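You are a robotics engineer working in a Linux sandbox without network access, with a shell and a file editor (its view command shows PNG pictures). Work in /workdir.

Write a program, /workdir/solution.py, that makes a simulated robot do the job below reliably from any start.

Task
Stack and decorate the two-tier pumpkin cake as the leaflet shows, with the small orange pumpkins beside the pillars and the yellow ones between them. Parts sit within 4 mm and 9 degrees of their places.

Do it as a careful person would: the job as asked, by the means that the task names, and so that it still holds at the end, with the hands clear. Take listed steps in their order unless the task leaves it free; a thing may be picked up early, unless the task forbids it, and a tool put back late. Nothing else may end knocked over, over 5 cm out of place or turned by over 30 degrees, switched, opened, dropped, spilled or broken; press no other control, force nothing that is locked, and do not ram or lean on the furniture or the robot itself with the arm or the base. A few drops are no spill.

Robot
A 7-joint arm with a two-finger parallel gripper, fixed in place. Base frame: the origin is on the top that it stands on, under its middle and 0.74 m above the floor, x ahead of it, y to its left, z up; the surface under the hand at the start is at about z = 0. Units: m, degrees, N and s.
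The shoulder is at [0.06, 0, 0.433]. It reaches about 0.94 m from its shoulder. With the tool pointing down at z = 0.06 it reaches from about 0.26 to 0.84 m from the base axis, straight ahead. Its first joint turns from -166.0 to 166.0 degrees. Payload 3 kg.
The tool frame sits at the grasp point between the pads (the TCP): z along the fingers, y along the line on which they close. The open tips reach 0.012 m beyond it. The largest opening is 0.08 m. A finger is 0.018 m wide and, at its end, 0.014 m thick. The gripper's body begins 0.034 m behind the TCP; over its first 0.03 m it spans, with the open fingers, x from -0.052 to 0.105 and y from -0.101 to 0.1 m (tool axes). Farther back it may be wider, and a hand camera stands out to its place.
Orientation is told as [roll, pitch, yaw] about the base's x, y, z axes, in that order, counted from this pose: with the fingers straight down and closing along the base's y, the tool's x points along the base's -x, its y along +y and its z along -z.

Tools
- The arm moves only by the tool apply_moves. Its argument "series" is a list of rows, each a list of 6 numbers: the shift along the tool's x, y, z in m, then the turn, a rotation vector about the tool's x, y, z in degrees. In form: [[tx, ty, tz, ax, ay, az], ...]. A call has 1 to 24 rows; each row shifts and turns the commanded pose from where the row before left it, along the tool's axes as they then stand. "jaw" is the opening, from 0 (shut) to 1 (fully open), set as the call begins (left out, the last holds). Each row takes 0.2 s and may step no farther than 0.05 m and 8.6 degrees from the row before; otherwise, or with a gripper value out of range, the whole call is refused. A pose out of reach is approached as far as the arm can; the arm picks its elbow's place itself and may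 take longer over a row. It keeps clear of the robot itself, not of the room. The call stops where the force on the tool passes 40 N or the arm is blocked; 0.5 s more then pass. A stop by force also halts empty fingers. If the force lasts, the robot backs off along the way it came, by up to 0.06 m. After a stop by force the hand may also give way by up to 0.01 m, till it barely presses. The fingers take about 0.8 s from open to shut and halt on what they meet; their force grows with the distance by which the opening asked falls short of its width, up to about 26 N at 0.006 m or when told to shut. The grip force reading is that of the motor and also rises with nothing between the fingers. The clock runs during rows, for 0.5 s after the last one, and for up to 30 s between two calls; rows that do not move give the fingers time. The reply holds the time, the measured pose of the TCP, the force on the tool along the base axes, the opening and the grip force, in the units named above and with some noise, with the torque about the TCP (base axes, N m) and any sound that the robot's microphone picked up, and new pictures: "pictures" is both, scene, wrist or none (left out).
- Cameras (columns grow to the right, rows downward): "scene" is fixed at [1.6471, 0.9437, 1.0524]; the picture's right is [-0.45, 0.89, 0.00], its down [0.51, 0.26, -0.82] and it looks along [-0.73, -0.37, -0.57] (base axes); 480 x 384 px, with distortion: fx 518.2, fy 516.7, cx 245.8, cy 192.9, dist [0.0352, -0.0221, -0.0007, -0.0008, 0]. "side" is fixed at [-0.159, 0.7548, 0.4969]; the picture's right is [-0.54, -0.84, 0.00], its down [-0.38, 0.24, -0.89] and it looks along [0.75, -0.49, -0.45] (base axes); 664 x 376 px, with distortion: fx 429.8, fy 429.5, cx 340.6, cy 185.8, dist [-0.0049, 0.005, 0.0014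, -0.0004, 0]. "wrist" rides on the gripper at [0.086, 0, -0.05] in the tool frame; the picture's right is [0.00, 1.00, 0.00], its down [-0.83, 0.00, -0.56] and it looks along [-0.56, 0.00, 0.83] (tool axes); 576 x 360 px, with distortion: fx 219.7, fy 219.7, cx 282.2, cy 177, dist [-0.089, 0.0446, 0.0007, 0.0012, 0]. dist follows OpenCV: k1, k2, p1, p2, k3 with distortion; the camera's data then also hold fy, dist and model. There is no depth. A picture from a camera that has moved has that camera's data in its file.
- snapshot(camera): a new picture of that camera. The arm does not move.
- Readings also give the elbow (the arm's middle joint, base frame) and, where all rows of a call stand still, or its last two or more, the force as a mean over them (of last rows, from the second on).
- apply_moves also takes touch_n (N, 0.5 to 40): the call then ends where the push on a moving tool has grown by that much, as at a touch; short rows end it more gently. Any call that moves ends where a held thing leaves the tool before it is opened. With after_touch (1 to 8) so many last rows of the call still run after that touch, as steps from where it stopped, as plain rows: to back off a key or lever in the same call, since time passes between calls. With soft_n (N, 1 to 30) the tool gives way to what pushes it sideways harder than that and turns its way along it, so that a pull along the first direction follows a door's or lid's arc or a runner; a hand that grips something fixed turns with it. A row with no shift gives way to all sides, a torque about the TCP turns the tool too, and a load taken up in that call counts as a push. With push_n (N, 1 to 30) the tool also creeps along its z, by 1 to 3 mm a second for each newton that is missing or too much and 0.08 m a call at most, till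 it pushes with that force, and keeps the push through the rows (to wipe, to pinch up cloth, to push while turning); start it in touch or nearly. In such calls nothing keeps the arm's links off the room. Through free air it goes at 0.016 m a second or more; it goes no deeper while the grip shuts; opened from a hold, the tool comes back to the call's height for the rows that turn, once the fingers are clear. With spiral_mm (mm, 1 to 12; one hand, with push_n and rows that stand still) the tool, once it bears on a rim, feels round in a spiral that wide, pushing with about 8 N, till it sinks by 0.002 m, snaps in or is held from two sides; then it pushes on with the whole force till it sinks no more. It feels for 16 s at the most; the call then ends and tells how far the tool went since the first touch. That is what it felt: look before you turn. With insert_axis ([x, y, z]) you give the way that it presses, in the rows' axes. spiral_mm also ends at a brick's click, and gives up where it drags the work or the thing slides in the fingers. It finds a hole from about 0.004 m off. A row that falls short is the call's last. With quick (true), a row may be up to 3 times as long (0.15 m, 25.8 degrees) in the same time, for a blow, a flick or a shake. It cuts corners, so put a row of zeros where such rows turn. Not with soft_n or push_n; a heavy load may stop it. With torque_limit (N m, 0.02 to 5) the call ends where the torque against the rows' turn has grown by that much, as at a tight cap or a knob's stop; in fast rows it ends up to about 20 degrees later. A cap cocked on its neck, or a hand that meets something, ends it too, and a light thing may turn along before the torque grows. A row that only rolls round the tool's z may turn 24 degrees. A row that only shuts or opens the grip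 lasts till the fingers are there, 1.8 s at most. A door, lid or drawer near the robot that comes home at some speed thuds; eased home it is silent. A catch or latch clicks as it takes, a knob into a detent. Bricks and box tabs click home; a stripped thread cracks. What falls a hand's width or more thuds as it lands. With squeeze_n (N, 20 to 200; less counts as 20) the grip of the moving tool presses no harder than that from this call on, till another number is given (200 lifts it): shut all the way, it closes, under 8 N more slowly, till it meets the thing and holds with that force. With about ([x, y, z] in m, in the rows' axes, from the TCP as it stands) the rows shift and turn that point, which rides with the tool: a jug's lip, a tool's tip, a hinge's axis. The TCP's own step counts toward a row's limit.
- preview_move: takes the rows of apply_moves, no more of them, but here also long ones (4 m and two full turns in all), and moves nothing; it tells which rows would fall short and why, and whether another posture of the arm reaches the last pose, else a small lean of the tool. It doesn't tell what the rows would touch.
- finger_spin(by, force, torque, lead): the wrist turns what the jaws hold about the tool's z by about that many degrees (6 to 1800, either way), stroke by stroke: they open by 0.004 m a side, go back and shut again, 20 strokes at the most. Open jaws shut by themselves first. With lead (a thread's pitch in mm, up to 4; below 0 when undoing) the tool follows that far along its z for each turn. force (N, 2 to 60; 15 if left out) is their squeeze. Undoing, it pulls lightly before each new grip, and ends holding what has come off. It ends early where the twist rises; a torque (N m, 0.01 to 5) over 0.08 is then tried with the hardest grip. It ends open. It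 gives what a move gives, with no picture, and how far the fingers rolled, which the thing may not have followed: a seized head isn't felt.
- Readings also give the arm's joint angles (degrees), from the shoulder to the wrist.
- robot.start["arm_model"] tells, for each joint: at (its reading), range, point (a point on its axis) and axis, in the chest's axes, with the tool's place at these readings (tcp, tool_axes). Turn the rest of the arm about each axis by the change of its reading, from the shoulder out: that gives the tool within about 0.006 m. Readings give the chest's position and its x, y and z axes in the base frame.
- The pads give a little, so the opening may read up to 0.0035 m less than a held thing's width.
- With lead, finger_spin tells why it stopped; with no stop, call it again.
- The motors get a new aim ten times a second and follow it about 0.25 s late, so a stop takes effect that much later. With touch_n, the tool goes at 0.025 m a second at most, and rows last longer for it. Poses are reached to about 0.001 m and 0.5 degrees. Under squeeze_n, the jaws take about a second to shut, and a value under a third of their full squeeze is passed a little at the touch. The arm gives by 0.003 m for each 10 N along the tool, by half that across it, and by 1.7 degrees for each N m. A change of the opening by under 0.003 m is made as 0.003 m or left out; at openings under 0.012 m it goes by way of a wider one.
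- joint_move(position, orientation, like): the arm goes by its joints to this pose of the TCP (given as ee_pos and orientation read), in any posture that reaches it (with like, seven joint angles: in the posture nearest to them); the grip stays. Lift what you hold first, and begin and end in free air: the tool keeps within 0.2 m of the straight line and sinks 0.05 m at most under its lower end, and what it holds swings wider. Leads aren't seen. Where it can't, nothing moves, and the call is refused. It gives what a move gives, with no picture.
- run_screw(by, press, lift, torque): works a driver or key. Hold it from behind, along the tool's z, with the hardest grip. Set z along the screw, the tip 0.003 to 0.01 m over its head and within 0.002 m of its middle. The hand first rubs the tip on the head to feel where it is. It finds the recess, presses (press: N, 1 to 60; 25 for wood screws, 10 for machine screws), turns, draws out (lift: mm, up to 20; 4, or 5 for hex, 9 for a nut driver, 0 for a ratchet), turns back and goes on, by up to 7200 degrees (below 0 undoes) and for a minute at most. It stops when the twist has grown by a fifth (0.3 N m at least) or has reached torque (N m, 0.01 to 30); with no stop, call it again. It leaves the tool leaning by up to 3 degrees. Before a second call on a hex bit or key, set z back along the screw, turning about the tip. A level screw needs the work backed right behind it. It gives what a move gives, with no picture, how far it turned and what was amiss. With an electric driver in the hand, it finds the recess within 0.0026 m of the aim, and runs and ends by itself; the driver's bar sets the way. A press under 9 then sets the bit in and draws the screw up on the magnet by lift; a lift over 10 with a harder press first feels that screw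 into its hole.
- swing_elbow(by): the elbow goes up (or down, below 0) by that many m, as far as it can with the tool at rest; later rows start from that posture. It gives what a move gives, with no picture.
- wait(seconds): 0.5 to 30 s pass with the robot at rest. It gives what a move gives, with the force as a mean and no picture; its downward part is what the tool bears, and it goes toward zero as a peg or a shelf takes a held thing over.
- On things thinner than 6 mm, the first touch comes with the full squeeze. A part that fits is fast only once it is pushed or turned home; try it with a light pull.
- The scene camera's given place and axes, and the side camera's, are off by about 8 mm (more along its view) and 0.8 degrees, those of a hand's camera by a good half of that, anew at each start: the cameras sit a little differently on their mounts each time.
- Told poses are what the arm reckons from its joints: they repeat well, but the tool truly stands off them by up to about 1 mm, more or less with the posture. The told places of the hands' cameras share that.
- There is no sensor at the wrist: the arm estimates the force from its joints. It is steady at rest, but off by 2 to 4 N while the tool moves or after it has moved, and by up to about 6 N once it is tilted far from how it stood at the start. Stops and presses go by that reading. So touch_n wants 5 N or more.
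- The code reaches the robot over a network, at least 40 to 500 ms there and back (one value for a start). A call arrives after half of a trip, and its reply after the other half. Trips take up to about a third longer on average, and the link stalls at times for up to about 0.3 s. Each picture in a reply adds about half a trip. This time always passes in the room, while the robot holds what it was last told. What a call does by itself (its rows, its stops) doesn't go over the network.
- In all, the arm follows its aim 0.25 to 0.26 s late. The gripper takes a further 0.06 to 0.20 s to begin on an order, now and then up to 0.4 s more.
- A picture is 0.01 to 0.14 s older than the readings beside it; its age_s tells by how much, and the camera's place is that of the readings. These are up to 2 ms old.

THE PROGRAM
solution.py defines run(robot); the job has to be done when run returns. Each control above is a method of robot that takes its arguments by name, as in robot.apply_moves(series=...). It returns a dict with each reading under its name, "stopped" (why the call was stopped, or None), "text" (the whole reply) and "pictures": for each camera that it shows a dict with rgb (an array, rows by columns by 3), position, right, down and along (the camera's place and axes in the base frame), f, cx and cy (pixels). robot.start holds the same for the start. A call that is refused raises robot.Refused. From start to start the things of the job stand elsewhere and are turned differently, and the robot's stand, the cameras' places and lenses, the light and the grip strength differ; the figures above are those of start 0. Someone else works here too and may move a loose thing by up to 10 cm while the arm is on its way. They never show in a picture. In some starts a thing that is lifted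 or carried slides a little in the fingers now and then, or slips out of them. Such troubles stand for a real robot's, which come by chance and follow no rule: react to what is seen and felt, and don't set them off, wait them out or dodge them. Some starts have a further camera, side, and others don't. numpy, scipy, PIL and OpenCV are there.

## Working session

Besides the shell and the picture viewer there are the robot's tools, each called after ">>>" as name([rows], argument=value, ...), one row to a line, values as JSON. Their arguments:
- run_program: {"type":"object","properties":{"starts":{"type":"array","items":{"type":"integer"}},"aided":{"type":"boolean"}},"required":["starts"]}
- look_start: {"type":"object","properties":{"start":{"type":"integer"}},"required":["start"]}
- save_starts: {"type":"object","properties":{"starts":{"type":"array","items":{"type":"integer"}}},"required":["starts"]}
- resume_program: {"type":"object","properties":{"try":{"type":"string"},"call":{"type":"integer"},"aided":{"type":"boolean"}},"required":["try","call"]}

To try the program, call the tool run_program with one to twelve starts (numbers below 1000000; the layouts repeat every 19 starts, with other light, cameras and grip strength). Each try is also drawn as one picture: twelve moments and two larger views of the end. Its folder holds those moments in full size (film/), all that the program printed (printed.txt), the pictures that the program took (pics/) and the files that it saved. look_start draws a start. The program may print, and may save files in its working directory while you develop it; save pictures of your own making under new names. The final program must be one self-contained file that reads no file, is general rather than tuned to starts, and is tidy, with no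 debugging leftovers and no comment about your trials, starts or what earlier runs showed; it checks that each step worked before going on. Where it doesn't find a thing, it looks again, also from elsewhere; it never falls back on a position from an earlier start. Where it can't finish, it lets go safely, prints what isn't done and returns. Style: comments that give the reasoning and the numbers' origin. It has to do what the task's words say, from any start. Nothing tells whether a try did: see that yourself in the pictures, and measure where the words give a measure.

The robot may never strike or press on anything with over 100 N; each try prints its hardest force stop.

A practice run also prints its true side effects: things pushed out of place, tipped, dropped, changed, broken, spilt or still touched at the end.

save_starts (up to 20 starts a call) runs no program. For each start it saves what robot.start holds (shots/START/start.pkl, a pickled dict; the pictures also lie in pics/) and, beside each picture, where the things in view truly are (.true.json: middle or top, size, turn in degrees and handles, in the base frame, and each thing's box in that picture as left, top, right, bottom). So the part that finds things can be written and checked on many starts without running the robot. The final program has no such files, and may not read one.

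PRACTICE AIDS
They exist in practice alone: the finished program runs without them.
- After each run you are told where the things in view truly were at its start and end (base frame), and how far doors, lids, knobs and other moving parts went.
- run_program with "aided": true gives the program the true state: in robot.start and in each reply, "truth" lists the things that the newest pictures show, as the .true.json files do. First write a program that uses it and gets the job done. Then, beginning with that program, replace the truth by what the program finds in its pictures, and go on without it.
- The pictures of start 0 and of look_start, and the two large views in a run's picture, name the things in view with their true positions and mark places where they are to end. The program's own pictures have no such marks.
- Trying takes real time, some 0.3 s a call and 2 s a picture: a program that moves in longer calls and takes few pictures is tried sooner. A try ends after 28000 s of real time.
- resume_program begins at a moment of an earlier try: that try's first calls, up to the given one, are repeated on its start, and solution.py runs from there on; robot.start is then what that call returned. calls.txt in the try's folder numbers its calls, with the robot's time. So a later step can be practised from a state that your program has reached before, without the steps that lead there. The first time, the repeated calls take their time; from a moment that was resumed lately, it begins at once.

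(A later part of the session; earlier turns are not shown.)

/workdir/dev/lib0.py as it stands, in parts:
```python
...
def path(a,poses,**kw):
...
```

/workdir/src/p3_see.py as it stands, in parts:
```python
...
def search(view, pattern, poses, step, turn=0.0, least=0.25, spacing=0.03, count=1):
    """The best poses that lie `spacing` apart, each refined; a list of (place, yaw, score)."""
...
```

>>> run_program(starts=[0,2,3,4,5,6,7,8,10,11], aided=true)

```text
start 0: the program ran to its end; ended at 156 s after 92 calls; force stops 0; side effects: cake pumpkin on the floor; picture: runs/203_start0/film.png
truly, at the start (base frame, m): cake pillar middle [0.684, 0.355, 0.07], turned -177.0 degrees; cake pillar middle [0.749, 0.358, 0.07], turned -177.0 degrees; cake pillar middle [0.814, 0.362, 0.07], turned -177.0 degrees; small sugar pumpkin middle [0.262, 0.37, 0.036], turned -178.0 degrees; small sugar pumpkin middle [0.198, 0.368, 0.036], turned -178.0 degrees; small sugar pumpkin middle [0.2, 0.303, 0.036], turned -178.0 degrees; small sugar pumpkin middle [0.265, 0.305, 0.036], turned -178.0 degrees; small sugar pumpkin middle [0.133, 0.365, 0.036], turned -178.0 degrees; small sugar pumpkin middle [0.135, 0.3, 0.036], turned -178.0 degrees; small cake tier middle [0.757, 0.209, 0.073], turned -177.0 degrees; large sugar pumpkin middle [0.244, 0.21, 0.041], turned -178.0 degrees; cinnamon stick middle [0.159, 0.206, 0.032], turned -178.0 degrees; cake leaflet middle [0.465, -0.025, 0.133], turned 180.0 degrees; large cake tier middle [0.465, 0.255, 0.039], turned -180.0 degrees
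truly, at the end (base frame, m): cake pillar middle [0.684, 0.355, 0.07], turned -177.0 degrees; cake pillar middle [0.749, 0.358, 0.07], turned -177.0 degrees; cake pillar middle [0.814, 0.362, 0.07], turned -177.0 degrees; small sugar pumpkin middle [1.449, 2.032, -0.727], turned -91.0 degrees; small sugar pumpkin middle [0.102, 0.445, 0.013], turned 67.0 degrees; small sugar pumpkin middle [0.251, 0.295, 0.022], turned -79.0 degrees; small sugar pumpkin middle [0.285, 0.26, 0.029], turned 169.0 degrees; small sugar pumpkin middle [0.232, 0.35, 0.029], turned -106.0 degrees; small sugar pumpkin middle [0.238, 0.253, 0.029], turned 103.0 degrees; small cake tier middle [0.757, 0.209, 0.073], turned -177.0 degrees; large sugar pumpkin middle [0.244, 0.209, 0.041], turned -178.0 degrees; cinnamon stick middle [0.159, 0.206, 0.032], turned -178.0 degrees; decoration board middle [0.202, 0.258, 0.017], turned -178.0 degrees; large cake tier middle [0.465, 0.255, 0.039], turned 180.0 degrees

start 2: the program ran to its end; ended at 149 s after 92 calls; force stops 0; side effects: none; picture: runs/203_start2/film.png
truly, at the start (base frame, m): cake pillar middle [0.682, 0.393, 0.07], turned 175.0 degrees; cake pillar middle [0.747, 0.386, 0.07], turned 175.0 degrees; cake pillar middle [0.812, 0.38, 0.07], turned 175.0 degrees; small sugar pumpkin middle [0.234, 0.394, 0.036], turned -177.0 degrees; small sugar pumpkin middle [0.169, 0.39, 0.036], turned -177.0 degrees; small sugar pumpkin middle [0.173, 0.325, 0.036], turned -177.0 degrees; small sugar pumpkin middle [0.238, 0.329, 0.036], turned -177.0 degrees; small sugar pumpkin middle [0.104, 0.386, 0.036], turned -177.0 degrees; small sugar pumpkin middle [0.108, 0.322, 0.036], turned -177.0 degrees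; small cake tier middle [0.733, 0.237, 0.073], turned 175.0 degrees; large sugar pumpkin middle [0.218, 0.233, 0.041], turned -177.0 degrees; cinnamon stick middle [0.134, 0.228, 0.032], turned -177.0 degrees; cake leaflet middle [0.403, -0.033, 0.133], turned 173.0 degrees; large cake tier middle [0.465, 0.255, 0.039], turned -180.0 degrees
truly, at the end (base frame, m): cake pillar middle [0.682, 0.393, 0.07], turned 175.0 degrees; cake pillar middle [0.747, 0.386, 0.07], turned 175.0 degrees; cake pillar middle [0.812, 0.38, 0.07], turned 175.0 degrees; small sugar pumpkin middle [0.186, 0.378, 0.024], turned 131.0 degrees; small sugar pumpkin middle [0.217, 0.368, 0.025], turned -81.0 degrees; small sugar pumpkin middle [0.255, 0.364, 0.029], turned -12.0 degrees; small sugar pumpkin middle [0.312, 0.295, 0.017], turned -68.0 degrees; small sugar pumpkin middle [0.187, 0.298, 0.029], turned 111.0 degrees; small sugar pumpkin middle [0.184, 0.344, 0.022], turned -166.0 degrees; small cake tier middle [0.733, 0.237, 0.073], turned 175.0 degrees; large sugar pumpkin middle [0.218, 0.233, 0.041], turned -177.0 degrees; cinnamon stick middle [0.134, 0.228, 0.032], turned -177.0 degrees; decoration board middle [0.176, 0.28, 0.017], turned -177.0 degrees; large cake tier middle [0.465, 0.255, 0.039], turned 180.0 degrees

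start 3: the program ran to its end; ended at 140 s after 92 calls; force stops 0; side effects: none; picture: runs/203_start3/film.png
truly, at the start (base frame, m): cake pillar middle [0.659, 0.374, 0.07], turned -175.0 degrees; cake pillar middle [0.724, 0.38, 0.07], turned -175.0 degrees; cake pillar middle [0.789, 0.385, 0.07], turned -175.0 degrees; small sugar pumpkin middle [0.244, 0.382, 0.036], turned -170.0 degrees; small sugar pumpkin middle [0.18, 0.371, 0.036], turned -170.0 degrees; small sugar pumpkin middle [0.191, 0.307, 0.036], turned -170.0 degrees; small sugar pumpkin middle [0.255, 0.318, 0.036], turned -170.0 degrees; small sugar pumpkin middle [0.116, 0.36, 0.036], turned -170.0 degrees; small sugar pumpkin middle [0.127, 0.296, 0.036], turned -170.0 degrees; small cake tier middle [0.736, 0.23, 0.073], turned -175.0 degrees; large sugar pumpkin middle [0.247, 0.22, 0.041], turned -170.0 degrees; cinnamon stick middle [0.164, 0.206, 0.032], turned -170.0 degrees; large cake tier middle [0.465, 0.255, 0.039], turned -180.0 degrees; cake leaflet middle [0.487, -0.025, 0.133], turned -176.0 degrees; tier board middle [0.733, 0.265, 0.026], turned -175.0 degrees; decoration board middle [0.199, 0.263, 0.017], turned -170.0 degrees
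truly, at the end (base frame, m): cake pillar middle [0.659, 0.374, 0.07], turned -175.0 degrees; cake pillar middle [0.724, 0.38, 0.07], turned -175.0 degrees; cake pillar middle [0.789, 0.385, 0.07], turned -175.0 degrees; small sugar pumpkin middle [0.352, 0.347, 0.01], turned 101.0 degrees; small sugar pumpkin middle [0.076, 0.408, 0.01], turned -143.0 degrees; small sugar pumpkin middle [0.329, 0.334, 0.013], turned -80.0 degrees; small sugar pumpkin middle [0.321, 0.277, 0.017], turned -70.0 degrees; small sugar pumpkin middle [0.262, 0.337, 0.029], turned 92.0 degrees; small sugar pumpkin middle [0.252, 0.266, 0.022], turned -108.0 degrees; small cake tier middle [0.736, 0.23, 0.073], turned -175.0 degrees; large sugar pumpkin middle [0.247, 0.22, 0.041], turned -170.0 degrees; cinnamon stick middle [0.163, 0.206, 0.032], turned -170.0 degrees; decoration board middle [0.199, 0.263, 0.017], turned -170.0 degrees; large cake tier middle [0.465, 0.255, 0.039], turned 180.0 degrees

start 4: the program ran to its end; ended at 160 s after 92 calls; force stops 0; side effects: cake pumpkin on the floor; picture: runs/203_start4/film.png
truly, at the start (base frame, m): cake pillar middle [0.699, 0.398, 0.07], turned 180.0 degrees; cake pillar middle [0.764, 0.398, 0.07], turned 180.0 degrees; cake pillar middle [0.829, 0.397, 0.07], turned 180.0 degrees; small sugar pumpkin middle [0.262, 0.381, 0.036], turned 177.0 degrees; small sugar pumpkin middle [0.197, 0.384, 0.036], turned 177.0 degrees; small sugar pumpkin middle [0.194, 0.319, 0.036], turned 177.0 degrees; small sugar pumpkin middle [0.259, 0.316, 0.036], turned 177.0 degrees; small sugar pumpkin middle [0.132, 0.387, 0.036], turned 177.0 degrees; small sugar pumpkin middle [0.129, 0.322, 0.036], turned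 177.0 degrees; small cake tier middle [0.763, 0.248, 0.073], turned 180.0 degrees; large sugar pumpkin middle [0.23, 0.223, 0.041], turned 177.0 degrees; cinnamon stick middle [0.145, 0.227, 0.032], turned 177.0 degrees; large cake tier middle [0.465, 0.255, 0.039], turned -180.0 degrees; decoration board middle [0.192, 0.274, 0.017], turned 177.0 degrees
truly, at the end (base frame, m): cake pillar middle [0.699, 0.398, 0.07], turned 180.0 degrees; cake pillar middle [0.764, 0.398, 0.07], turned 180.0 degrees; cake pillar middle [0.829, 0.397, 0.07], turned 180.0 degrees; small sugar pumpkin middle [0.337, 0.357, 0.017], turned -29.0 degrees; small sugar pumpkin middle [-0.416, 0.668, -0.722], turned -102.0 degrees; small sugar pumpkin middle [0.19, 0.252, 0.022], turned 145.0 degrees; small sugar pumpkin middle [0.372, 0.374, 0.017], turned -13.0 degrees; small sugar pumpkin middle [0.148, 0.345, 0.029], turned 90.0 degrees; small sugar pumpkin middle [0.256, 0.289, 0.022], turned 73.0 degrees; small cake tier middle [0.763, 0.248, 0.073], turned 180.0 degrees; large sugar pumpkin middle [0.229, 0.222, 0.041], turned 178.0 degrees; cinnamon stick middle [0.145, 0.226, 0.032], turned 177.0 degrees; decoration board middle [0.192, 0.274, 0.017], turned 177.0 degrees; large cake tier middle [0.465, 0.255, 0.039], turned -180.0 degrees

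start 5: the program ran to its end; ended at 159 s after 92 calls; force stops 0; side effects: none; picture: runs/203_start5/film.png
truly, at the start (base frame, m): cake pillar middle [0.706, 0.359, 0.07], turned -179.0 degrees; cake pillar middle [0.771, 0.36, 0.07], turned -179.0 degrees; cake pillar middle [0.836, 0.362, 0.07], turned -179.0 degrees; small sugar pumpkin middle [0.221, 0.42, 0.036], turned -168.0 degrees; small sugar pumpkin middle [0.157, 0.407, 0.036], turned -168.0 degrees; small sugar pumpkin middle [0.17, 0.343, 0.036], turned -168.0 degrees; small sugar pumpkin middle [0.234, 0.356, 0.036], turned -168.0 degrees; small sugar pumpkin middle [0.093, 0.394, 0.036], turned -168.0 degrees; small sugar pumpkin middle [0.106, 0.33, 0.036], turned -168.0 degrees; small cake tier middle [0.775, 0.211, 0.073], turned -179.0 degrees; large sugar pumpkin middle [0.228, 0.258, 0.041], turned -168.0 degrees; cinnamon stick middle [0.145, 0.241, 0.032], turned -168.0 degrees; decoration board middle [0.179, 0.299, 0.017], turned -168.0 degrees; large cake tier middle [0.465, 0.255, 0.039], turned 180.0 degrees
truly, at the end (base frame, m): cake pillar middle [0.706, 0.359, 0.07], turned -179.0 degrees; cake pillar middle [0.771, 0.36, 0.07], turned -179.0 degrees; cake pillar middle [0.836, 0.362, 0.07], turned -179.0 degrees; small sugar pumpkin middle [0.425, 0.447, 0.01], turned 74.0 degrees; small sugar pumpkin middle [0.348, 0.304, 0.014], turned -113.0 degrees; small sugar pumpkin middle [0.142, 0.39, 0.025], turned -123.0 degrees; small sugar pumpkin middle [0.346, 0.344, 0.01], turned -132.0 degrees; small sugar pumpkin middle [0.176, 0.384, 0.022], turned 165.0 degrees; small sugar pumpkin middle [0.036, 0.161, 0.01], turned 166.0 degrees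; small cake tier middle [0.775, 0.211, 0.073], turned -179.0 degrees; large sugar pumpkin middle [0.228, 0.258, 0.041], turned -168.0 degrees; cinnamon stick middle [0.145, 0.241, 0.032], turned -168.0 degrees; decoration board middle [0.179, 0.299, 0.017], turned -168.0 degrees; large cake tier middle [0.465, 0.255, 0.039], turned -180.0 degrees

start 6: the program ran to its end; ended at 157 s after 93 calls; force stops 0; side effects: none; picture: runs/203_start6/film.png
truly, at the start (base frame, m): cake pillar middle [0.676, 0.378, 0.07], turned -177.0 degrees; cake pillar middle [0.741, 0.381, 0.07], turned -177.0 degrees; cake pillar middle [0.805, 0.385, 0.07], turned -177.0 degrees; small sugar pumpkin middle [0.255, 0.394, 0.036], turned -174.0 degrees; small sugar pumpkin middle [0.19, 0.387, 0.036], turned -174.0 degrees; small sugar pumpkin middle [0.197, 0.322, 0.036], turned -174.0 degrees; small sugar pumpkin middle [0.262, 0.33, 0.036], turned -174.0 degrees; small sugar pumpkin middle [0.126, 0.38, 0.036], turned -174.0 degrees; small sugar pumpkin middle [0.133, 0.315, 0.036], turned -174.0 degrees; small cake tier middle [0.749, 0.232, 0.073], turned -177.0 degrees; large sugar pumpkin middle [0.248, 0.232, 0.041], turned -174.0 degrees; cinnamon stick middle [0.163, 0.223, 0.032], turned -174.0 degrees; cake leaflet middle [0.462, -0.028, 0.133], turned 179.0 degrees; large cake tier middle [0.465, 0.255, 0.039], turned -180.0 degrees
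truly, at the end (base frame, m): cake pillar middle [0.676, 0.378, 0.07], turned -177.0 degrees; cake pillar middle [0.741, 0.381, 0.07], turned -177.0 degrees; cake pillar middle [0.805, 0.385, 0.07], turned -177.0 degrees; small sugar pumpkin middle [0.346, 0.376, 0.017], turned 171.0 degrees; small sugar pumpkin middle [0.214, 0.351, 0.029], turned 2.0 degrees; small sugar pumpkin middle [0.279, 0.262, 0.029], turned 179.0 degrees; small sugar pumpkin middle [0.332, 0.302, 0.017], turned -85.0 degrees; small sugar pumpkin middle [0.18, 0.317, 0.029], turned -1.0 degrees; small sugar pumpkin middle [0.203, 0.304, 0.034], turned -173.0 degrees; small cake tier middle [0.749, 0.232, 0.073], turned -177.0 degrees; large sugar pumpkin middle [0.248, 0.232, 0.041], turned -174.0 degrees; cinnamon stick middle [0.163, 0.223, 0.032], turned -174.0 degrees; decoration board middle [0.203, 0.278, 0.017], turned -174.0 degrees; large cake tier middle [0.465, 0.255, 0.039], turned 180.0 degrees

start 7: the program ran to its end; ended at 145 s after 92 calls; force stops 0; side effects: none; picture: runs/203_start7/film.png
truly, at the start (base frame, m): cake pillar middle [0.664, 0.368, 0.07], turned -169.0 degrees; cake pillar middle [0.728, 0.381, 0.07], turned -169.0 degrees; cake pillar middle [0.791, 0.394, 0.07], turned -169.0 degrees; small sugar pumpkin middle [0.207, 0.406, 0.036], turned -164.0 degrees; small sugar pumpkin middle [0.145, 0.388, 0.036], turned -164.0 degrees; small sugar pumpkin middle [0.163, 0.326, 0.036], turned -164.0 degrees; small sugar pumpkin middle [0.226, 0.344, 0.036], turned -164.0 degrees; small sugar pumpkin middle [0.083, 0.37, 0.036], turned -164.0 degrees; small sugar pumpkin middle [0.101, 0.307, 0.036], turned -164.0 degrees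; small cake tier middle [0.757, 0.234, 0.073], turned -169.0 degrees; large sugar pumpkin middle [0.228, 0.246, 0.041], turned -164.0 degrees; cinnamon stick middle [0.147, 0.222, 0.032], turned -164.0 degrees; cake leaflet middle [0.436, -0.031, 0.133], turned -174.0 degrees; large cake tier middle [0.465, 0.255, 0.039], turned -180.0 degrees
truly, at the end (base frame, m): cake pillar middle [0.664, 0.368, 0.07], turned -169.0 degrees; cake pillar middle [0.728, 0.381, 0.07], turned -169.0 degrees; cake pillar middle [0.791, 0.394, 0.07], turned -169.0 degrees; small sugar pumpkin middle [0.372, 0.353, 0.017], turned 122.0 degrees; small sugar pumpkin middle [0.358, 0.374, 0.017], turned 92.0 degrees; small sugar pumpkin middle [0.193, 0.269, 0.022], turned 131.0 degrees; small sugar pumpkin middle [0.349, 0.445, 0.01], turned -144.0 degrees; small sugar pumpkin middle [0.251, 0.266, 0.022], turned -156.0 degrees; small sugar pumpkin middle [0.174, 0.362, 0.025], turned 151.0 degrees; small cake tier middle [0.757, 0.234, 0.073], turned -169.0 degrees; large sugar pumpkin middle [0.228, 0.246, 0.041], turned -164.0 degrees; cinnamon stick middle [0.147, 0.222, 0.032], turned -164.0 degrees; decoration board middle [0.176, 0.282, 0.017], turned -164.0 degrees; large cake tier middle [0.465, 0.255, 0.039], turned 180.0 degrees

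start 8: the program ran to its end; ended at 165 s after 94 calls; force stops 0; side effects: cake pumpkin on the floor; cake pumpkin on the floor; picture: runs/203_start8/film.png
truly, at the start (base frame, m): cake pillar middle [0.686, 0.39, 0.07], turned 174.0 degrees; cake pillar middle [0.75, 0.383, 0.07], turned 174.0 degrees; cake pillar middle [0.815, 0.376, 0.07], turned 174.0 degrees; small sugar pumpkin middle [0.258, 0.399, 0.036], turned 172.0 degrees; small sugar pumpkin middle [0.194, 0.408, 0.036], turned 172.0 degrees; small sugar pumpkin middle [0.185, 0.343, 0.036], turned 172.0 degrees; small sugar pumpkin middle [0.249, 0.334, 0.036], turned 172.0 degrees; small sugar pumpkin middle [0.13, 0.416, 0.036], turned 172.0 degrees; small sugar pumpkin middle [0.121, 0.352, 0.036], turned 172.0 degrees; small cake tier middle [0.734, 0.234, 0.073], turned 174.0 degrees; large sugar pumpkin middle [0.212, 0.244, 0.041], turned 172.0 degrees; cinnamon stick middle [0.128, 0.255, 0.032], turned 172.0 degrees; large cake tier middle [0.465, 0.255, 0.039], turned -180.0 degrees; decoration board middle [0.179, 0.299, 0.017], turned 172.0 degrees
truly, at the end (base frame, m): cake pillar middle [0.686, 0.39, 0.07], turned 174.0 degrees; cake pillar middle [0.75, 0.383, 0.07], turned 174.0 degrees; cake pillar middle [0.815, 0.376, 0.07], turned 174.0 degrees; small sugar pumpkin middle [0.328, 0.294, 0.013], turned 109.0 degrees; small sugar pumpkin middle [0.357, 0.375, 0.01], turned -129.0 degrees; small sugar pumpkin middle [0.802, 0.424, -0.727], turned -174.0 degrees; small sugar pumpkin middle [-0.686, 0.56, -0.727], turned -1.0 degrees; small sugar pumpkin middle [0.364, 0.336, 0.014], turned -171.0 degrees; small sugar pumpkin middle [0.231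, 0.416, 0.022], turned 172.0 degrees; small cake tier middle [0.734, 0.234, 0.073], turned 174.0 degrees; large sugar pumpkin middle [0.212, 0.244, 0.041], turned 172.0 degrees; cinnamon stick middle [0.128, 0.255, 0.032], turned 172.0 degrees; decoration board middle [0.179, 0.298, 0.017], turned 172.0 degrees; large cake tier middle [0.465, 0.255, 0.039], turned -180.0 degrees

start 10: the program ran to its end; ended at 152 s after 92 calls; force stops 0; side effects: cake pumpkin on the floor; picture: runs/203_start10/film.png
truly, at the start (base frame, m): cake pillar middle [0.707, 0.389, 0.07], turned 168.0 degrees; cake pillar middle [0.77, 0.376, 0.07], turned 168.0 degrees; cake pillar middle [0.834, 0.363, 0.07], turned 168.0 degrees; small sugar pumpkin middle [0.231, 0.419, 0.036], turned -170.0 degrees; small sugar pumpkin middle [0.167, 0.407, 0.036], turned -170.0 degrees; small sugar pumpkin middle [0.178, 0.343, 0.036], turned -170.0 degrees; small sugar pumpkin middle [0.242, 0.355, 0.036], turned -170.0 degrees; small sugar pumpkin middle [0.103, 0.396, 0.036], turned -170.0 degrees; small sugar pumpkin middle [0.114, 0.332, 0.036], turned -170.0 degrees; small cake tier middle [0.74, 0.229, 0.073], turned 168.0 degrees; large sugar pumpkin middle [0.234, 0.257, 0.041], turned -170.0 degrees; cinnamon stick middle [0.15, 0.242, 0.032], turned -170.0 degrees; large cake tier middle [0.465, 0.255, 0.039], turned -180.0 degrees; decoration board middle [0.186, 0.299, 0.017], turned -170.0 degrees
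truly, at the end (base frame, m): cake pillar middle [0.707, 0.389, 0.07], turned 168.0 degrees; cake pillar middle [0.77, 0.376, 0.07], turned 168.0 degrees; cake pillar middle [0.834, 0.363, 0.07], turned 168.0 degrees; small sugar pumpkin middle [0.358, 0.376, 0.017], turned 29.0 degrees; small sugar pumpkin middle [0.233, 0.395, 0.025], turned 118.0 degrees; small sugar pumpkin middle [0.308, 0.352, 0.017], turned 152.0 degrees; small sugar pumpkin middle [0.348, 0.345, 0.01], turned -80.0 degrees; small sugar pumpkin middle [0.093, 0.608, -0.73], turned 97.0 degrees; small sugar pumpkin middle [0.218, 0.29, 0.022], turned -150.0 degrees; small cake tier middle [0.74, 0.229, 0.073], turned 168.0 degrees; large sugar pumpkin middle [0.234, 0.257, 0.041], turned -170.0 degrees; cinnamon stick middle [0.15, 0.242, 0.032], turned -170.0 degrees; decoration board middle [0.186, 0.299, 0.017], turned -170.0 degrees

start 11: the program ran to its end; ended at 183 s after 92 calls; force stops 0; side effects: cake pumpkin on the floor; cake pumpkin on the floor; picture: runs/203_start11/film.png
truly, at the start (base frame, m): cake pillar middle [0.687, 0.38, 0.07], turned -169.0 degrees; cake pillar middle [0.751, 0.393, 0.07], turned -169.0 degrees; cake pillar middle [0.814, 0.406, 0.07], turned -169.0 degrees; small sugar pumpkin middle [0.223, 0.401, 0.036], turned -174.0 degrees; small sugar pumpkin middle [0.158, 0.394, 0.036], turned -174.0 degrees; small sugar pumpkin middle [0.165, 0.329, 0.036], turned -174.0 degrees; small sugar pumpkin middle [0.23, 0.336, 0.036], turned -174.0 degrees; small sugar pumpkin middle [0.093, 0.387, 0.036], turned -174.0 degrees; small sugar pumpkin middle [0.1, 0.322, 0.036], turned -174.0 degrees; small cake tier middle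 [0.781, 0.246, 0.073], turned -169.0 degrees; large sugar pumpkin middle [0.215, 0.239, 0.041], turned -174.0 degrees; cinnamon stick middle [0.13, 0.23, 0.032], turned -174.0 degrees; large cake tier middle [0.465, 0.255, 0.039], turned -180.0 degrees; cake leaflet middle [0.449, -0.026, 0.133], turned 178.0 degrees
truly, at the end (base frame, m): cake pillar middle [0.687, 0.38, 0.07], turned -169.0 degrees; cake pillar middle [0.751, 0.393, 0.07], turned -169.0 degrees; cake pillar middle [0.814, 0.406, 0.07], turned -169.0 degrees; small sugar pumpkin middle [0.044, 0.076, -0.723], turned 178.0 degrees; small sugar pumpkin middle [0.148, 0.448, 0.017], turned -107.0 degrees; small sugar pumpkin middle [0.219, 0.272, 0.029], turned 83.0 degrees; small sugar pumpkin middle [0.285, 0.307, 0.01], turned -114.0 degrees; small sugar pumpkin middle [-0.222, 0.445, -0.73], turned 89.0 degrees; small sugar pumpkin middle [0.184, 0.347, 0.029], turned -171.0 degrees; small cake tier middle [0.781, 0.246, 0.073], turned -169.0 degrees; large sugar pumpkin middle [0.215, 0.239, 0.041], turned -174.0 degrees; cinnamon stick middle [0.13, 0.23, 0.032], turned -174.0 degrees; decoration board middle [0.17, 0.285, 0.017], turned -174.0 degrees; large cake tier middle [0.465, 0.255, 0.039], turned 180.0 degrees
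```

```bash
cd /workdir/runs; for z in 0.074 0.105 0.15; do echo "z=$z:" $(grep -h "DROP $z " 203_*/log.txt | sed 's/.*DROP [0-9.]* \[[^]]*\] //' | awk '{print $1}' | sort -n); done; grep -h "ERR\|LOST" 203_*/log.txt | head
```

```text
z=0.074: 19 20 33 38 39 41 41 44 53 65 66 92 102 103 109 111 116 121 123 518
z=0.105: 1 28 40 42 42 48 56 61 66 70 78 82 82 88 90 90 95 134 225 2009
z=0.15: 23 35 39 44 48 48 56 58 77 99 100 103 103 172 174 212 378 446 718 2106
```

```bash
cd /workdir/runs; python - <<'E'
import glob,re,os,numpy as np
n=0
for f in sorted(glob.glob('*/log.txt')):
    d=os.path.dirname(f)
    if int(d[:3])<150: continue
    n+=1
    for l in open(f):
        m=re.search(r'CHANGE (.*?) (\[.*?\]) (\S+) -> (\[.*?\])',l)
        if m and np.linalg.norm(np.array(eval(m[2]))-eval(m[4]))>0.012: print(d,l.strip()[:110])
        if 'not where it was' in l and 'add_part' not in l: print(d,l.strip()[:90])
print(n)
E
grep -n "TROUBLE\|STOP\|find_fallen\|pick_up" 202_start243/log.txt 202_start233/log.txt 202_start235/log.txt | grep -v "as much as" | cut -c1-190
```

```text
165_start23 754 c384 TROUBLE in stack_tier the small tier is not where it was pic 55
165_start23 811 c405 TROUBLE in stack_tier the small tier is not where it was pic 62
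165_start27 246 c159 TROUBLE in pick the pillar is not where it was pic 26
165_start27 265 c170 TROUBLE in pick the pillar is not where it was pic 31
177_start1 487 c234 TROUBLE in pick the pillar is not where it was pic 76
177_start1 604 c285 TROUBLE in pick the pillar is not where it was pic 101
177_start1 604 c285 GAVE UP pillar the pillar is not where it was
181_start0 426 c195 TROUBLE in pick the pillar is not where it was pic 45
181_start0 558 c252 TROUBLE in pick the pillar is not where it was pic 70
181_start0 688 c309 TROUBLE in pick the pillar is not where it was pic 95
181_start0 737 c332 TROUBLE in pick the pillar is not where it was pic 106
181_start1 1060 c511 TROUBLE in pick the orange pumpkin is not where it was pic 178
181_start1 1107 c534 TROUBLE in pick the orange pumpkin is not where it was pic 189
181_start1 1156 c557 TROUBLE in pick the orange pumpkin is not where it was pic 200
181_start1 1201 c578 TROUBLE in pick the orange pumpkin is not where it was pic 210
181_start1 1249 c601 TROUBLE in pick the orange pumpkin is not where it was pic 221
181_start1 1300 c624 TROUBLE in pick the orange pumpkin is not where it was pic 232
181_start1 1350 c647 TROUBLE in pick the orange pumpkin is not where it was pic 243
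181_start1 1350 c647 GAVE UP orange pumpkin the orange pumpkin is not where it was
182_start2 703 c320 TROUBLE in pick the pillar is not where it was pic 78
182_start2 722 c331 TROUBLE in pick the pillar is not where it was pic 83
182_start2 968 c450 TROUBLE in pick the orange pumpkin is not where it was pic 121
182_start2 1014 c473 TROUBLE in pick the orange pumpkin is not where it was pic 132
182_start2 1084 c504 TROUBLE in pick the orange pumpkin is not where it was pic 147
182_start4 1030 c442 TROUBLE in pick the orange pumpkin is not where it was pic 136
182_start4 1084 c465 TROUBLE in pick the orange pumpkin is not where it was pic 147
182_start4 1138 c488 TROUBLE in pick the orange pumpkin is not where it was pic 158
182_start4 1217 c519 TROUBLE in pick the orange pumpkin is not where it was pic 173
182_start4 1217 c519 GAVE UP orange pumpkin the orange pumpkin is not where it was
186_start3 653 c321 TROUBLE in pick the orange pumpkin is not where it was pic 63
186_start3 697 c344 TROUBLE in pick the orange pumpkin is not where it was pic 74
186_start3 785 c376 TROUBLE in pick the orange pumpkin is not where it was pic 89
187_start12 75 c29 TROUBLE in pick the pillar is not where it was pic 13
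187_start3 188 c123 TROUBLE in pick the orange pumpkin is not where it was pic 26
187_start3 218 c138 TROUBLE in pick the orange pumpkin is not where it was pic 33
187_start3 258 c157 TROUBLE in pick the orange pumpkin is not where it was pic 42
187_start3 405 c251 TROUBLE in pick the orange pumpkin is not where it was pic 66
187_start3 451 c274 TROUBLE in pick the orange pumpkin is not where it was pic 77
191_start208 840 c93 TROUBLE in pick the cinnamon stick is not where it was pic 32
198_start221 757 c420 TROUBLE in pick the cinnamon stick is not where it was pic 48
135
202_start243/log.txt:45:  646 c448 TROUBLE in find_fallen no cinnamon stick was found pic 58
202_start233/log.txt:42:  648 c402    STOP apply_moves stopped in row 3: the held thing left the tool; the commanded pose is  [1.6, -1.0, 0.4]
202_start233/log.txt:43:  650 c402 TROUBLE in pick the large pumpkin is not in the fingers pic 45
202_start233/log.txt:46:  687 c418 find_fallen large pumpkin (array([349.9, 181.3,  20.4]), 'err', array([ 0.1, -0.3, -0.4]), 'tilt', 83, 84, 'share', np.float64(0.85))
202_start233/log.txt:47:  698 c422    STOP apply_moves stopped in row 9: the force on the tool passed its limit at 40 N (the  [0.8, 0.1, 1.1]
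202_start233/log.txt:48:  709 c427 pick_up 0.0429 41 [24.   0.3 35.3]
202_start235/log.txt:36:  465 c353 TROUBLE in stack_tier the small tier sits loosely in the grip pic 38
```

```bash
cd /workdir; wc -l src/*.py; cat src/p2_plan.py
```

```text
    57 src/p0_kit.py
   214 src/p1_arm.py
   228 src/p2_plan.py
   649 src/p3_see.py
   362 src/p4_job.py
   670 src/p5_run.py
  2180 total

# ---------------------------------------------------------------------------- keeping clear

def shell(low, high, radius=0.0, pitch=0.012):
    """Balls (x, y, z, radius) over the faces of a box."""
    ticks = [np.linspace(a, b, int(np.ceil((b - a) / pitch)) + 1) for a, b in zip(low, high)]
    grid = np.stack(np.meshgrid(*ticks), axis=-1).reshape(-1, 3)
    grid = grid[(np.isclose(grid, low) | np.isclose(grid, high)).any(axis=1)]
    return np.c_[grid, np.full(len(grid), radius)]


# The hand in the tool's axes, from the robot's data and its pictures.
HAND = np.vstack([
    shell([-0.012, -0.092, -0.094], [0.012, 0.092, -0.046], 0.010, 0.016),      # body, front
    shell([-0.020, -0.092, -0.094], [0.020, 0.092, -0.070], 0.011, 0.020),      # body, back
    shell([-0.048, -0.016, -0.075], [-0.030, 0.016, -0.039], 0.004, 0.018),     # box opposite the camera
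    shell([0.030, -0.004, -0.076], [0.074, 0.004, -0.054], 0.005),              # camera's bracket
    shell([0.076, -0.013, -0.078], [0.104, 0.013, -0.042], 0.004, 0.014),       # camera
    [[0, 0, z, 0.047] for z in (-0.125, -0.15, -0.18, -0.21, -0.245)],          # flange and wrist
    [[-0.035, -0.035, -0.127, 0.026], [-0.05, -0.05, -0.125, 0.026]],           # the wrist's bump
    [[0, y, -0.112, 0.012] for y in (0.05, 0.07, 0.09)]])                       # cable
FINGER = np.vstack([shell([-0.008, 0.001, -0.006], [0.008, 0.013, 0.011], 0.001, 0.006),
                    shell([-0.0085, 0.009, -0.018], [0.0085, 0.017, -0.012], 0.002, 0.009),
                    shell([-0.0085, 0.012, -0.034], [0.0085, 0.024, -0.025], 0.002, 0.009)])

# The black plate that carries the robot overhangs the table; its post stands at the back left.
STAND = (np.array([-0.022, 0.0475, 0.0845]), np.eye(3), np.array([0.168, 0.1675, 0.0155]))
STAND_POST = (-0.15, 0.17, 0.04, 0.0, 1.0)
TRUNK = (0.06, 0.0, 0.09, 0.0, 0.49)        # the robot itself, up to its shoulder


def hand_balls(opening):
    finger = FINGER + [0, opening / 2, 0, 0]
    return np.vstack([HAND, finger, finger * [1, -1, 1, 1]])


def posed(balls, p, R):
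    return np.c_[balls[:, :3] @ R.T + p, balls[:, 3]]


def forearm_balls(points, axes):
    """The wrist joints, the plate along the forearm's side, the forearm and the elbow."""
    wrist, along, side = points[4], axes[4], axes[5]
    elbow = points[3] + (wrist - points[3]) @ axes[3] * axes[3]
    balls = [(0, 0, 0.055), (0, 0.04, 0.056), (0, 0.078, 0.055), (0.05, 0.09, 0.04), (0.1, 0.08, 0.04),
             (0.15, 0.06, 0.045), (0.19, 0.02, 0.06), (0.24, 0, 0.06), (0.3, 0, 0.06)]
    return np.array([[*(wrist - back * along + out * side), r] for back, out, r in balls]
                    + [[*(wrist + 0.045 * unit(points[6] - wrist)), 0.055]]
                    + [[*(elbow + out * axes[3]), 0.065] for out in (-0.05, 0.05)])


def box_gap(balls, middle, axes, half):
    out = np.abs((balls[:, :3] - middle) @ axes) - half
    return (np.linalg.norm(out.clip(0), axis=1) + out.max(axis=1).clip(None, 0) - balls[:, 3]).min()


def drum_gap(balls, drums):
    (x, y, z, r), (cx, cy, radius, bottom, top) = balls.T[:, :, None], drums.T
    side, above = np.hypot(x - cx, y - cy) - radius, np.maximum(z - top, bottom - z)
    return (np.hypot(side.clip(0), above.clip(0)) + np.maximum(side, above).clip(None, 0) - r).min(initial=1.0)


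class Obstacles:
    """Upright drums (x, y, radius, bottom, top) and boxes (middle, axes, half sizes) over a floor.

    The boxes of the `room` are kept apart, as the arm may start right beside them.
    """

    def __init__(self, drums=(), boxes=(), floor=0.0, room=()):
        self.drums = np.array([STAND_POST, TRUNK, *drums], float)
        self.boxes, self.floor, self.room = [STAND, *boxes], floor, room

    def gap(self, balls):
        """The many flat drums that make up a board are only tried against the balls near the ground."""
        lowest, flat = balls[:, 2] - balls[:, 3], self.drums[:, 4] <= BOARD_TOP
        return min(drum_gap(balls, self.drums[~flat]), drum_gap(balls[lowest < 3 * BOARD_TOP], self.drums[flat]),
                   lowest.min() - self.floor, *(box_gap(balls, *box) for box in self.boxes))

    def room_gap(self, balls):
        return min((box_gap(balls, *box) for box in self.room), default=1.0)

    def gap_along(self, way, least=-1.0):
        """The least gap at the way's poses; it is not followed further once under `least`."""
        gap = np.inf
        for (p, R), balls in zip(way.poses, way.balls):
            gap = min(gap, self.gap(posed(balls, p, R)))
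            if gap < least:
                break
        return gap


# One way of doing something: the tool's poses on it and the balls that ride with the tool at each.
Way = namedtuple('Way', 'cost poses balls note q', defaults=(None, None))


class Planner:
    """Chooses among ways by their room to spare, and finds joint paths between them."""

    AMPLE = 0.012       # more room than this is no better: places are known to a few mm
    UPRIGHT = -10       # the shoulder leans farther back than this only where nothing else will do

    def __init__(self, arm):
        self.arm, self.kin = arm, Kinematics(arm.robot.start)

    def sound(self, q):
        """The room behind the robot is unseen, so the elbow stays over the base or ahead of it."""
        return q is not None and self.kin.margin(q) > 4 and q[1] > -25 and abs(q[2]) < 35

    def posture(self, p, R, seed=None):
        for start in self.kin.seeds(p, R) if seed is None else [seed]:
            q = self.kin.inverse(p, R, start)
            if self.sound(q):
                return q
        return None

    def arm_gap(self, q, obstacles):
        balls = forearm_balls(*self.kin.forward(q)[2:])
        return min(obstacles.gap(balls), obstacles.room_gap(balls))

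    def best(self, ways, obstacles, least=0.001):
        """The cheapest way in reach, with its first posture; None if there is none."""
        best = None
        for way in sorted(ways, key=lambda w: w.cost):
            if best and way.cost >= best.cost:
                break
            gap = min(self.AMPLE, obstacles.gap_along(way, least))
            way = way._replace(cost=way.cost + 2 * (1 - gap / self.AMPLE) ** 2)
            if gap < least or best and way.cost >= best.cost:
                continue
            postures = []
            for p, R in way.poses:
                q = self.posture(p, R, postures[-1] if postures else None)
                if q is None or self.arm_gap(q, obstacles) < least + 0.003:
                    break
                postures.append(q)
            else:
                cramped = max(0.0, 1 - min(map(self.kin.margin, postures)) / 20)
                room = min(self.arm_gap(q, obstacles) for q in postures)
                cost = (way.cost + 0.5 * cramped ** 2 + 2 * max(0.0, 1 - room / (2 * self.AMPLE)) ** 2
                        + np.abs(postures[0] - self.arm.q).max() / 1500 + abs(postures[0][2]) / 150
                        + max(0.0, 20 - min(abs(q[5]) for q in postures)) / 100
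                        + max(0.0, self.UPRIGHT - min(q[1] for q in postures)))
                if not best or cost < best.cost:
                    best = way._replace(cost=cost, q=postures[0])
        return best

    def gaps_at(self, q, balls, obstacles):
        """To the things and to the room."""
        p, R, points, axes = self.kin.forward(q)
        balls = np.vstack([posed(balls, p, R), forearm_balls(points, axes)])
        return np.array([obstacles.gap(balls), obstacles.room_gap(balls)])

    def leg_is_free(self, qa, qb, balls, obstacles, spare):
        """Joints move evenly; `spare` room is asked for, or nearly as much as the ends have.

        The room's boxes are generous, so a leg that has to be tight may come 2 cm closer to them.
        """
        ends = np.minimum(*(self.gaps_at(q, balls, obstacles) for q in (qa, qb)))
        need = np.minimum(spare, ends - [0.002, 0.022 - spare])
        steps = np.linspace(qa, qb, int(np.abs(qb - qa).max() / 3) + 6)
        return all((self.gaps_at(q, balls, obstacles) >= need).all() for q in steps[1:-1])

    def route(self, p, R, q, balls, obstacles, spare):
        """Stops on the way to a pose, or None: direct if free, else over ever higher points above both ends.

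        Where the elbow has no headroom for those, it only rises a little from the lower end. Last
        of all it also goes by a pose high over the table, where the wrist has room to turn.
        """
        arm = self.arm

        def raised(place, tool, posture, z):
            outward = heading(azimuth_of(place))
            for shift in [out * outward for out in (0.0, 0.05, 0.1, -0.05)] + [-0.12 * tool[:, 2]]:
                via = at_height(place + shift, z)
                lifted = self.posture(via, tool, posture) if z > place[2] + 0.01 else None
                if (lifted is not None and lifted[1] > self.UPRIGHT
                        and self.gaps_at(lifted, balls, obstacles).min() > 0.75 * spare
                        and self.leg_is_free(posture, lifted, balls, obstacles, spare)):
                    return [(via, tool, lifted)]
            return []

        aloft = np.array([(arm.q[0] + q[0]) / 2, 10, 0, 100, 0, 70, (arm.q[6] + q[6]) / 2])
        low, top = sorted([arm.p[2], p[2]])
        for between in ([], [(*self.kin.forward(aloft)[:2], aloft)]):
            for z in (0.0, top, top + 0.04, top + 0.08, top + 0.13, top + 0.19, low + 0.06, low + 0.12):
                stops = raised(arm.p, arm.R, arm.q, z) + between + raised(p, R, q, z) + [(p, R, q)]
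                postures = [arm.q] + [stop[2] for stop in stops]
                if all(self.leg_is_free(a, b, balls, obstacles, spare) for a, b in zip(postures, postures[1:])):
                    return stops
        return None

    def roomiest_route(self, way, balls, obstacles):
        for spare in (0.02, 0.012, 0.006):
            stops = self.route(*way.poses[0], way.q, balls, obstacles, spare)
            if stops:
                return stops
        raise Trouble('there is no free path for the arm')

    def swing(self, p, R, q, splits=2):
        """A joint move that the robot refuses as too wide is made in halves."""
        try:
            return self.arm.swing(p, R, q)
        except self.arm.robot.Refused as refusal:
            if not splits:
                raise Trouble(f'the arm refused a move ({refusal})')
        half = (self.arm.q + q) / 2
        return self.swing(*self.kin.forward(half)[:2], half, splits - 1) or self.swing(p, R, q, splits - 1)

    def creep(self, p, R, q):
        """In joint moves of 5 cm, which stay near 0.1 m/s: a part that slips from a fast hand flies off the table.

        Rows would be as slow, but let the elbow drift off the path that was checked.
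        """
        count = int(max(np.linalg.norm(p - self.arm.p) / 0.05, np.abs(q - self.arm.q).max() / 25)) + 1
        for step in np.linspace(self.arm.q, q, count + 1)[1:-1]:
            stopped = self.swing(*self.kin.forward(step)[:2], step)
            if stopped:
                return stopped
        return self.swing(p, R, q)

    def travel(self, way, obstacles, balls, laden):
        """Goes to the way's first pose; returns why it was stopped, or None."""
        for stop in self.roomiest_route(way, balls, obstacles):
            stopped = self.creep(*stop) if laden else self.swing(*stop)
            if stopped:
                return stopped
        return None
```

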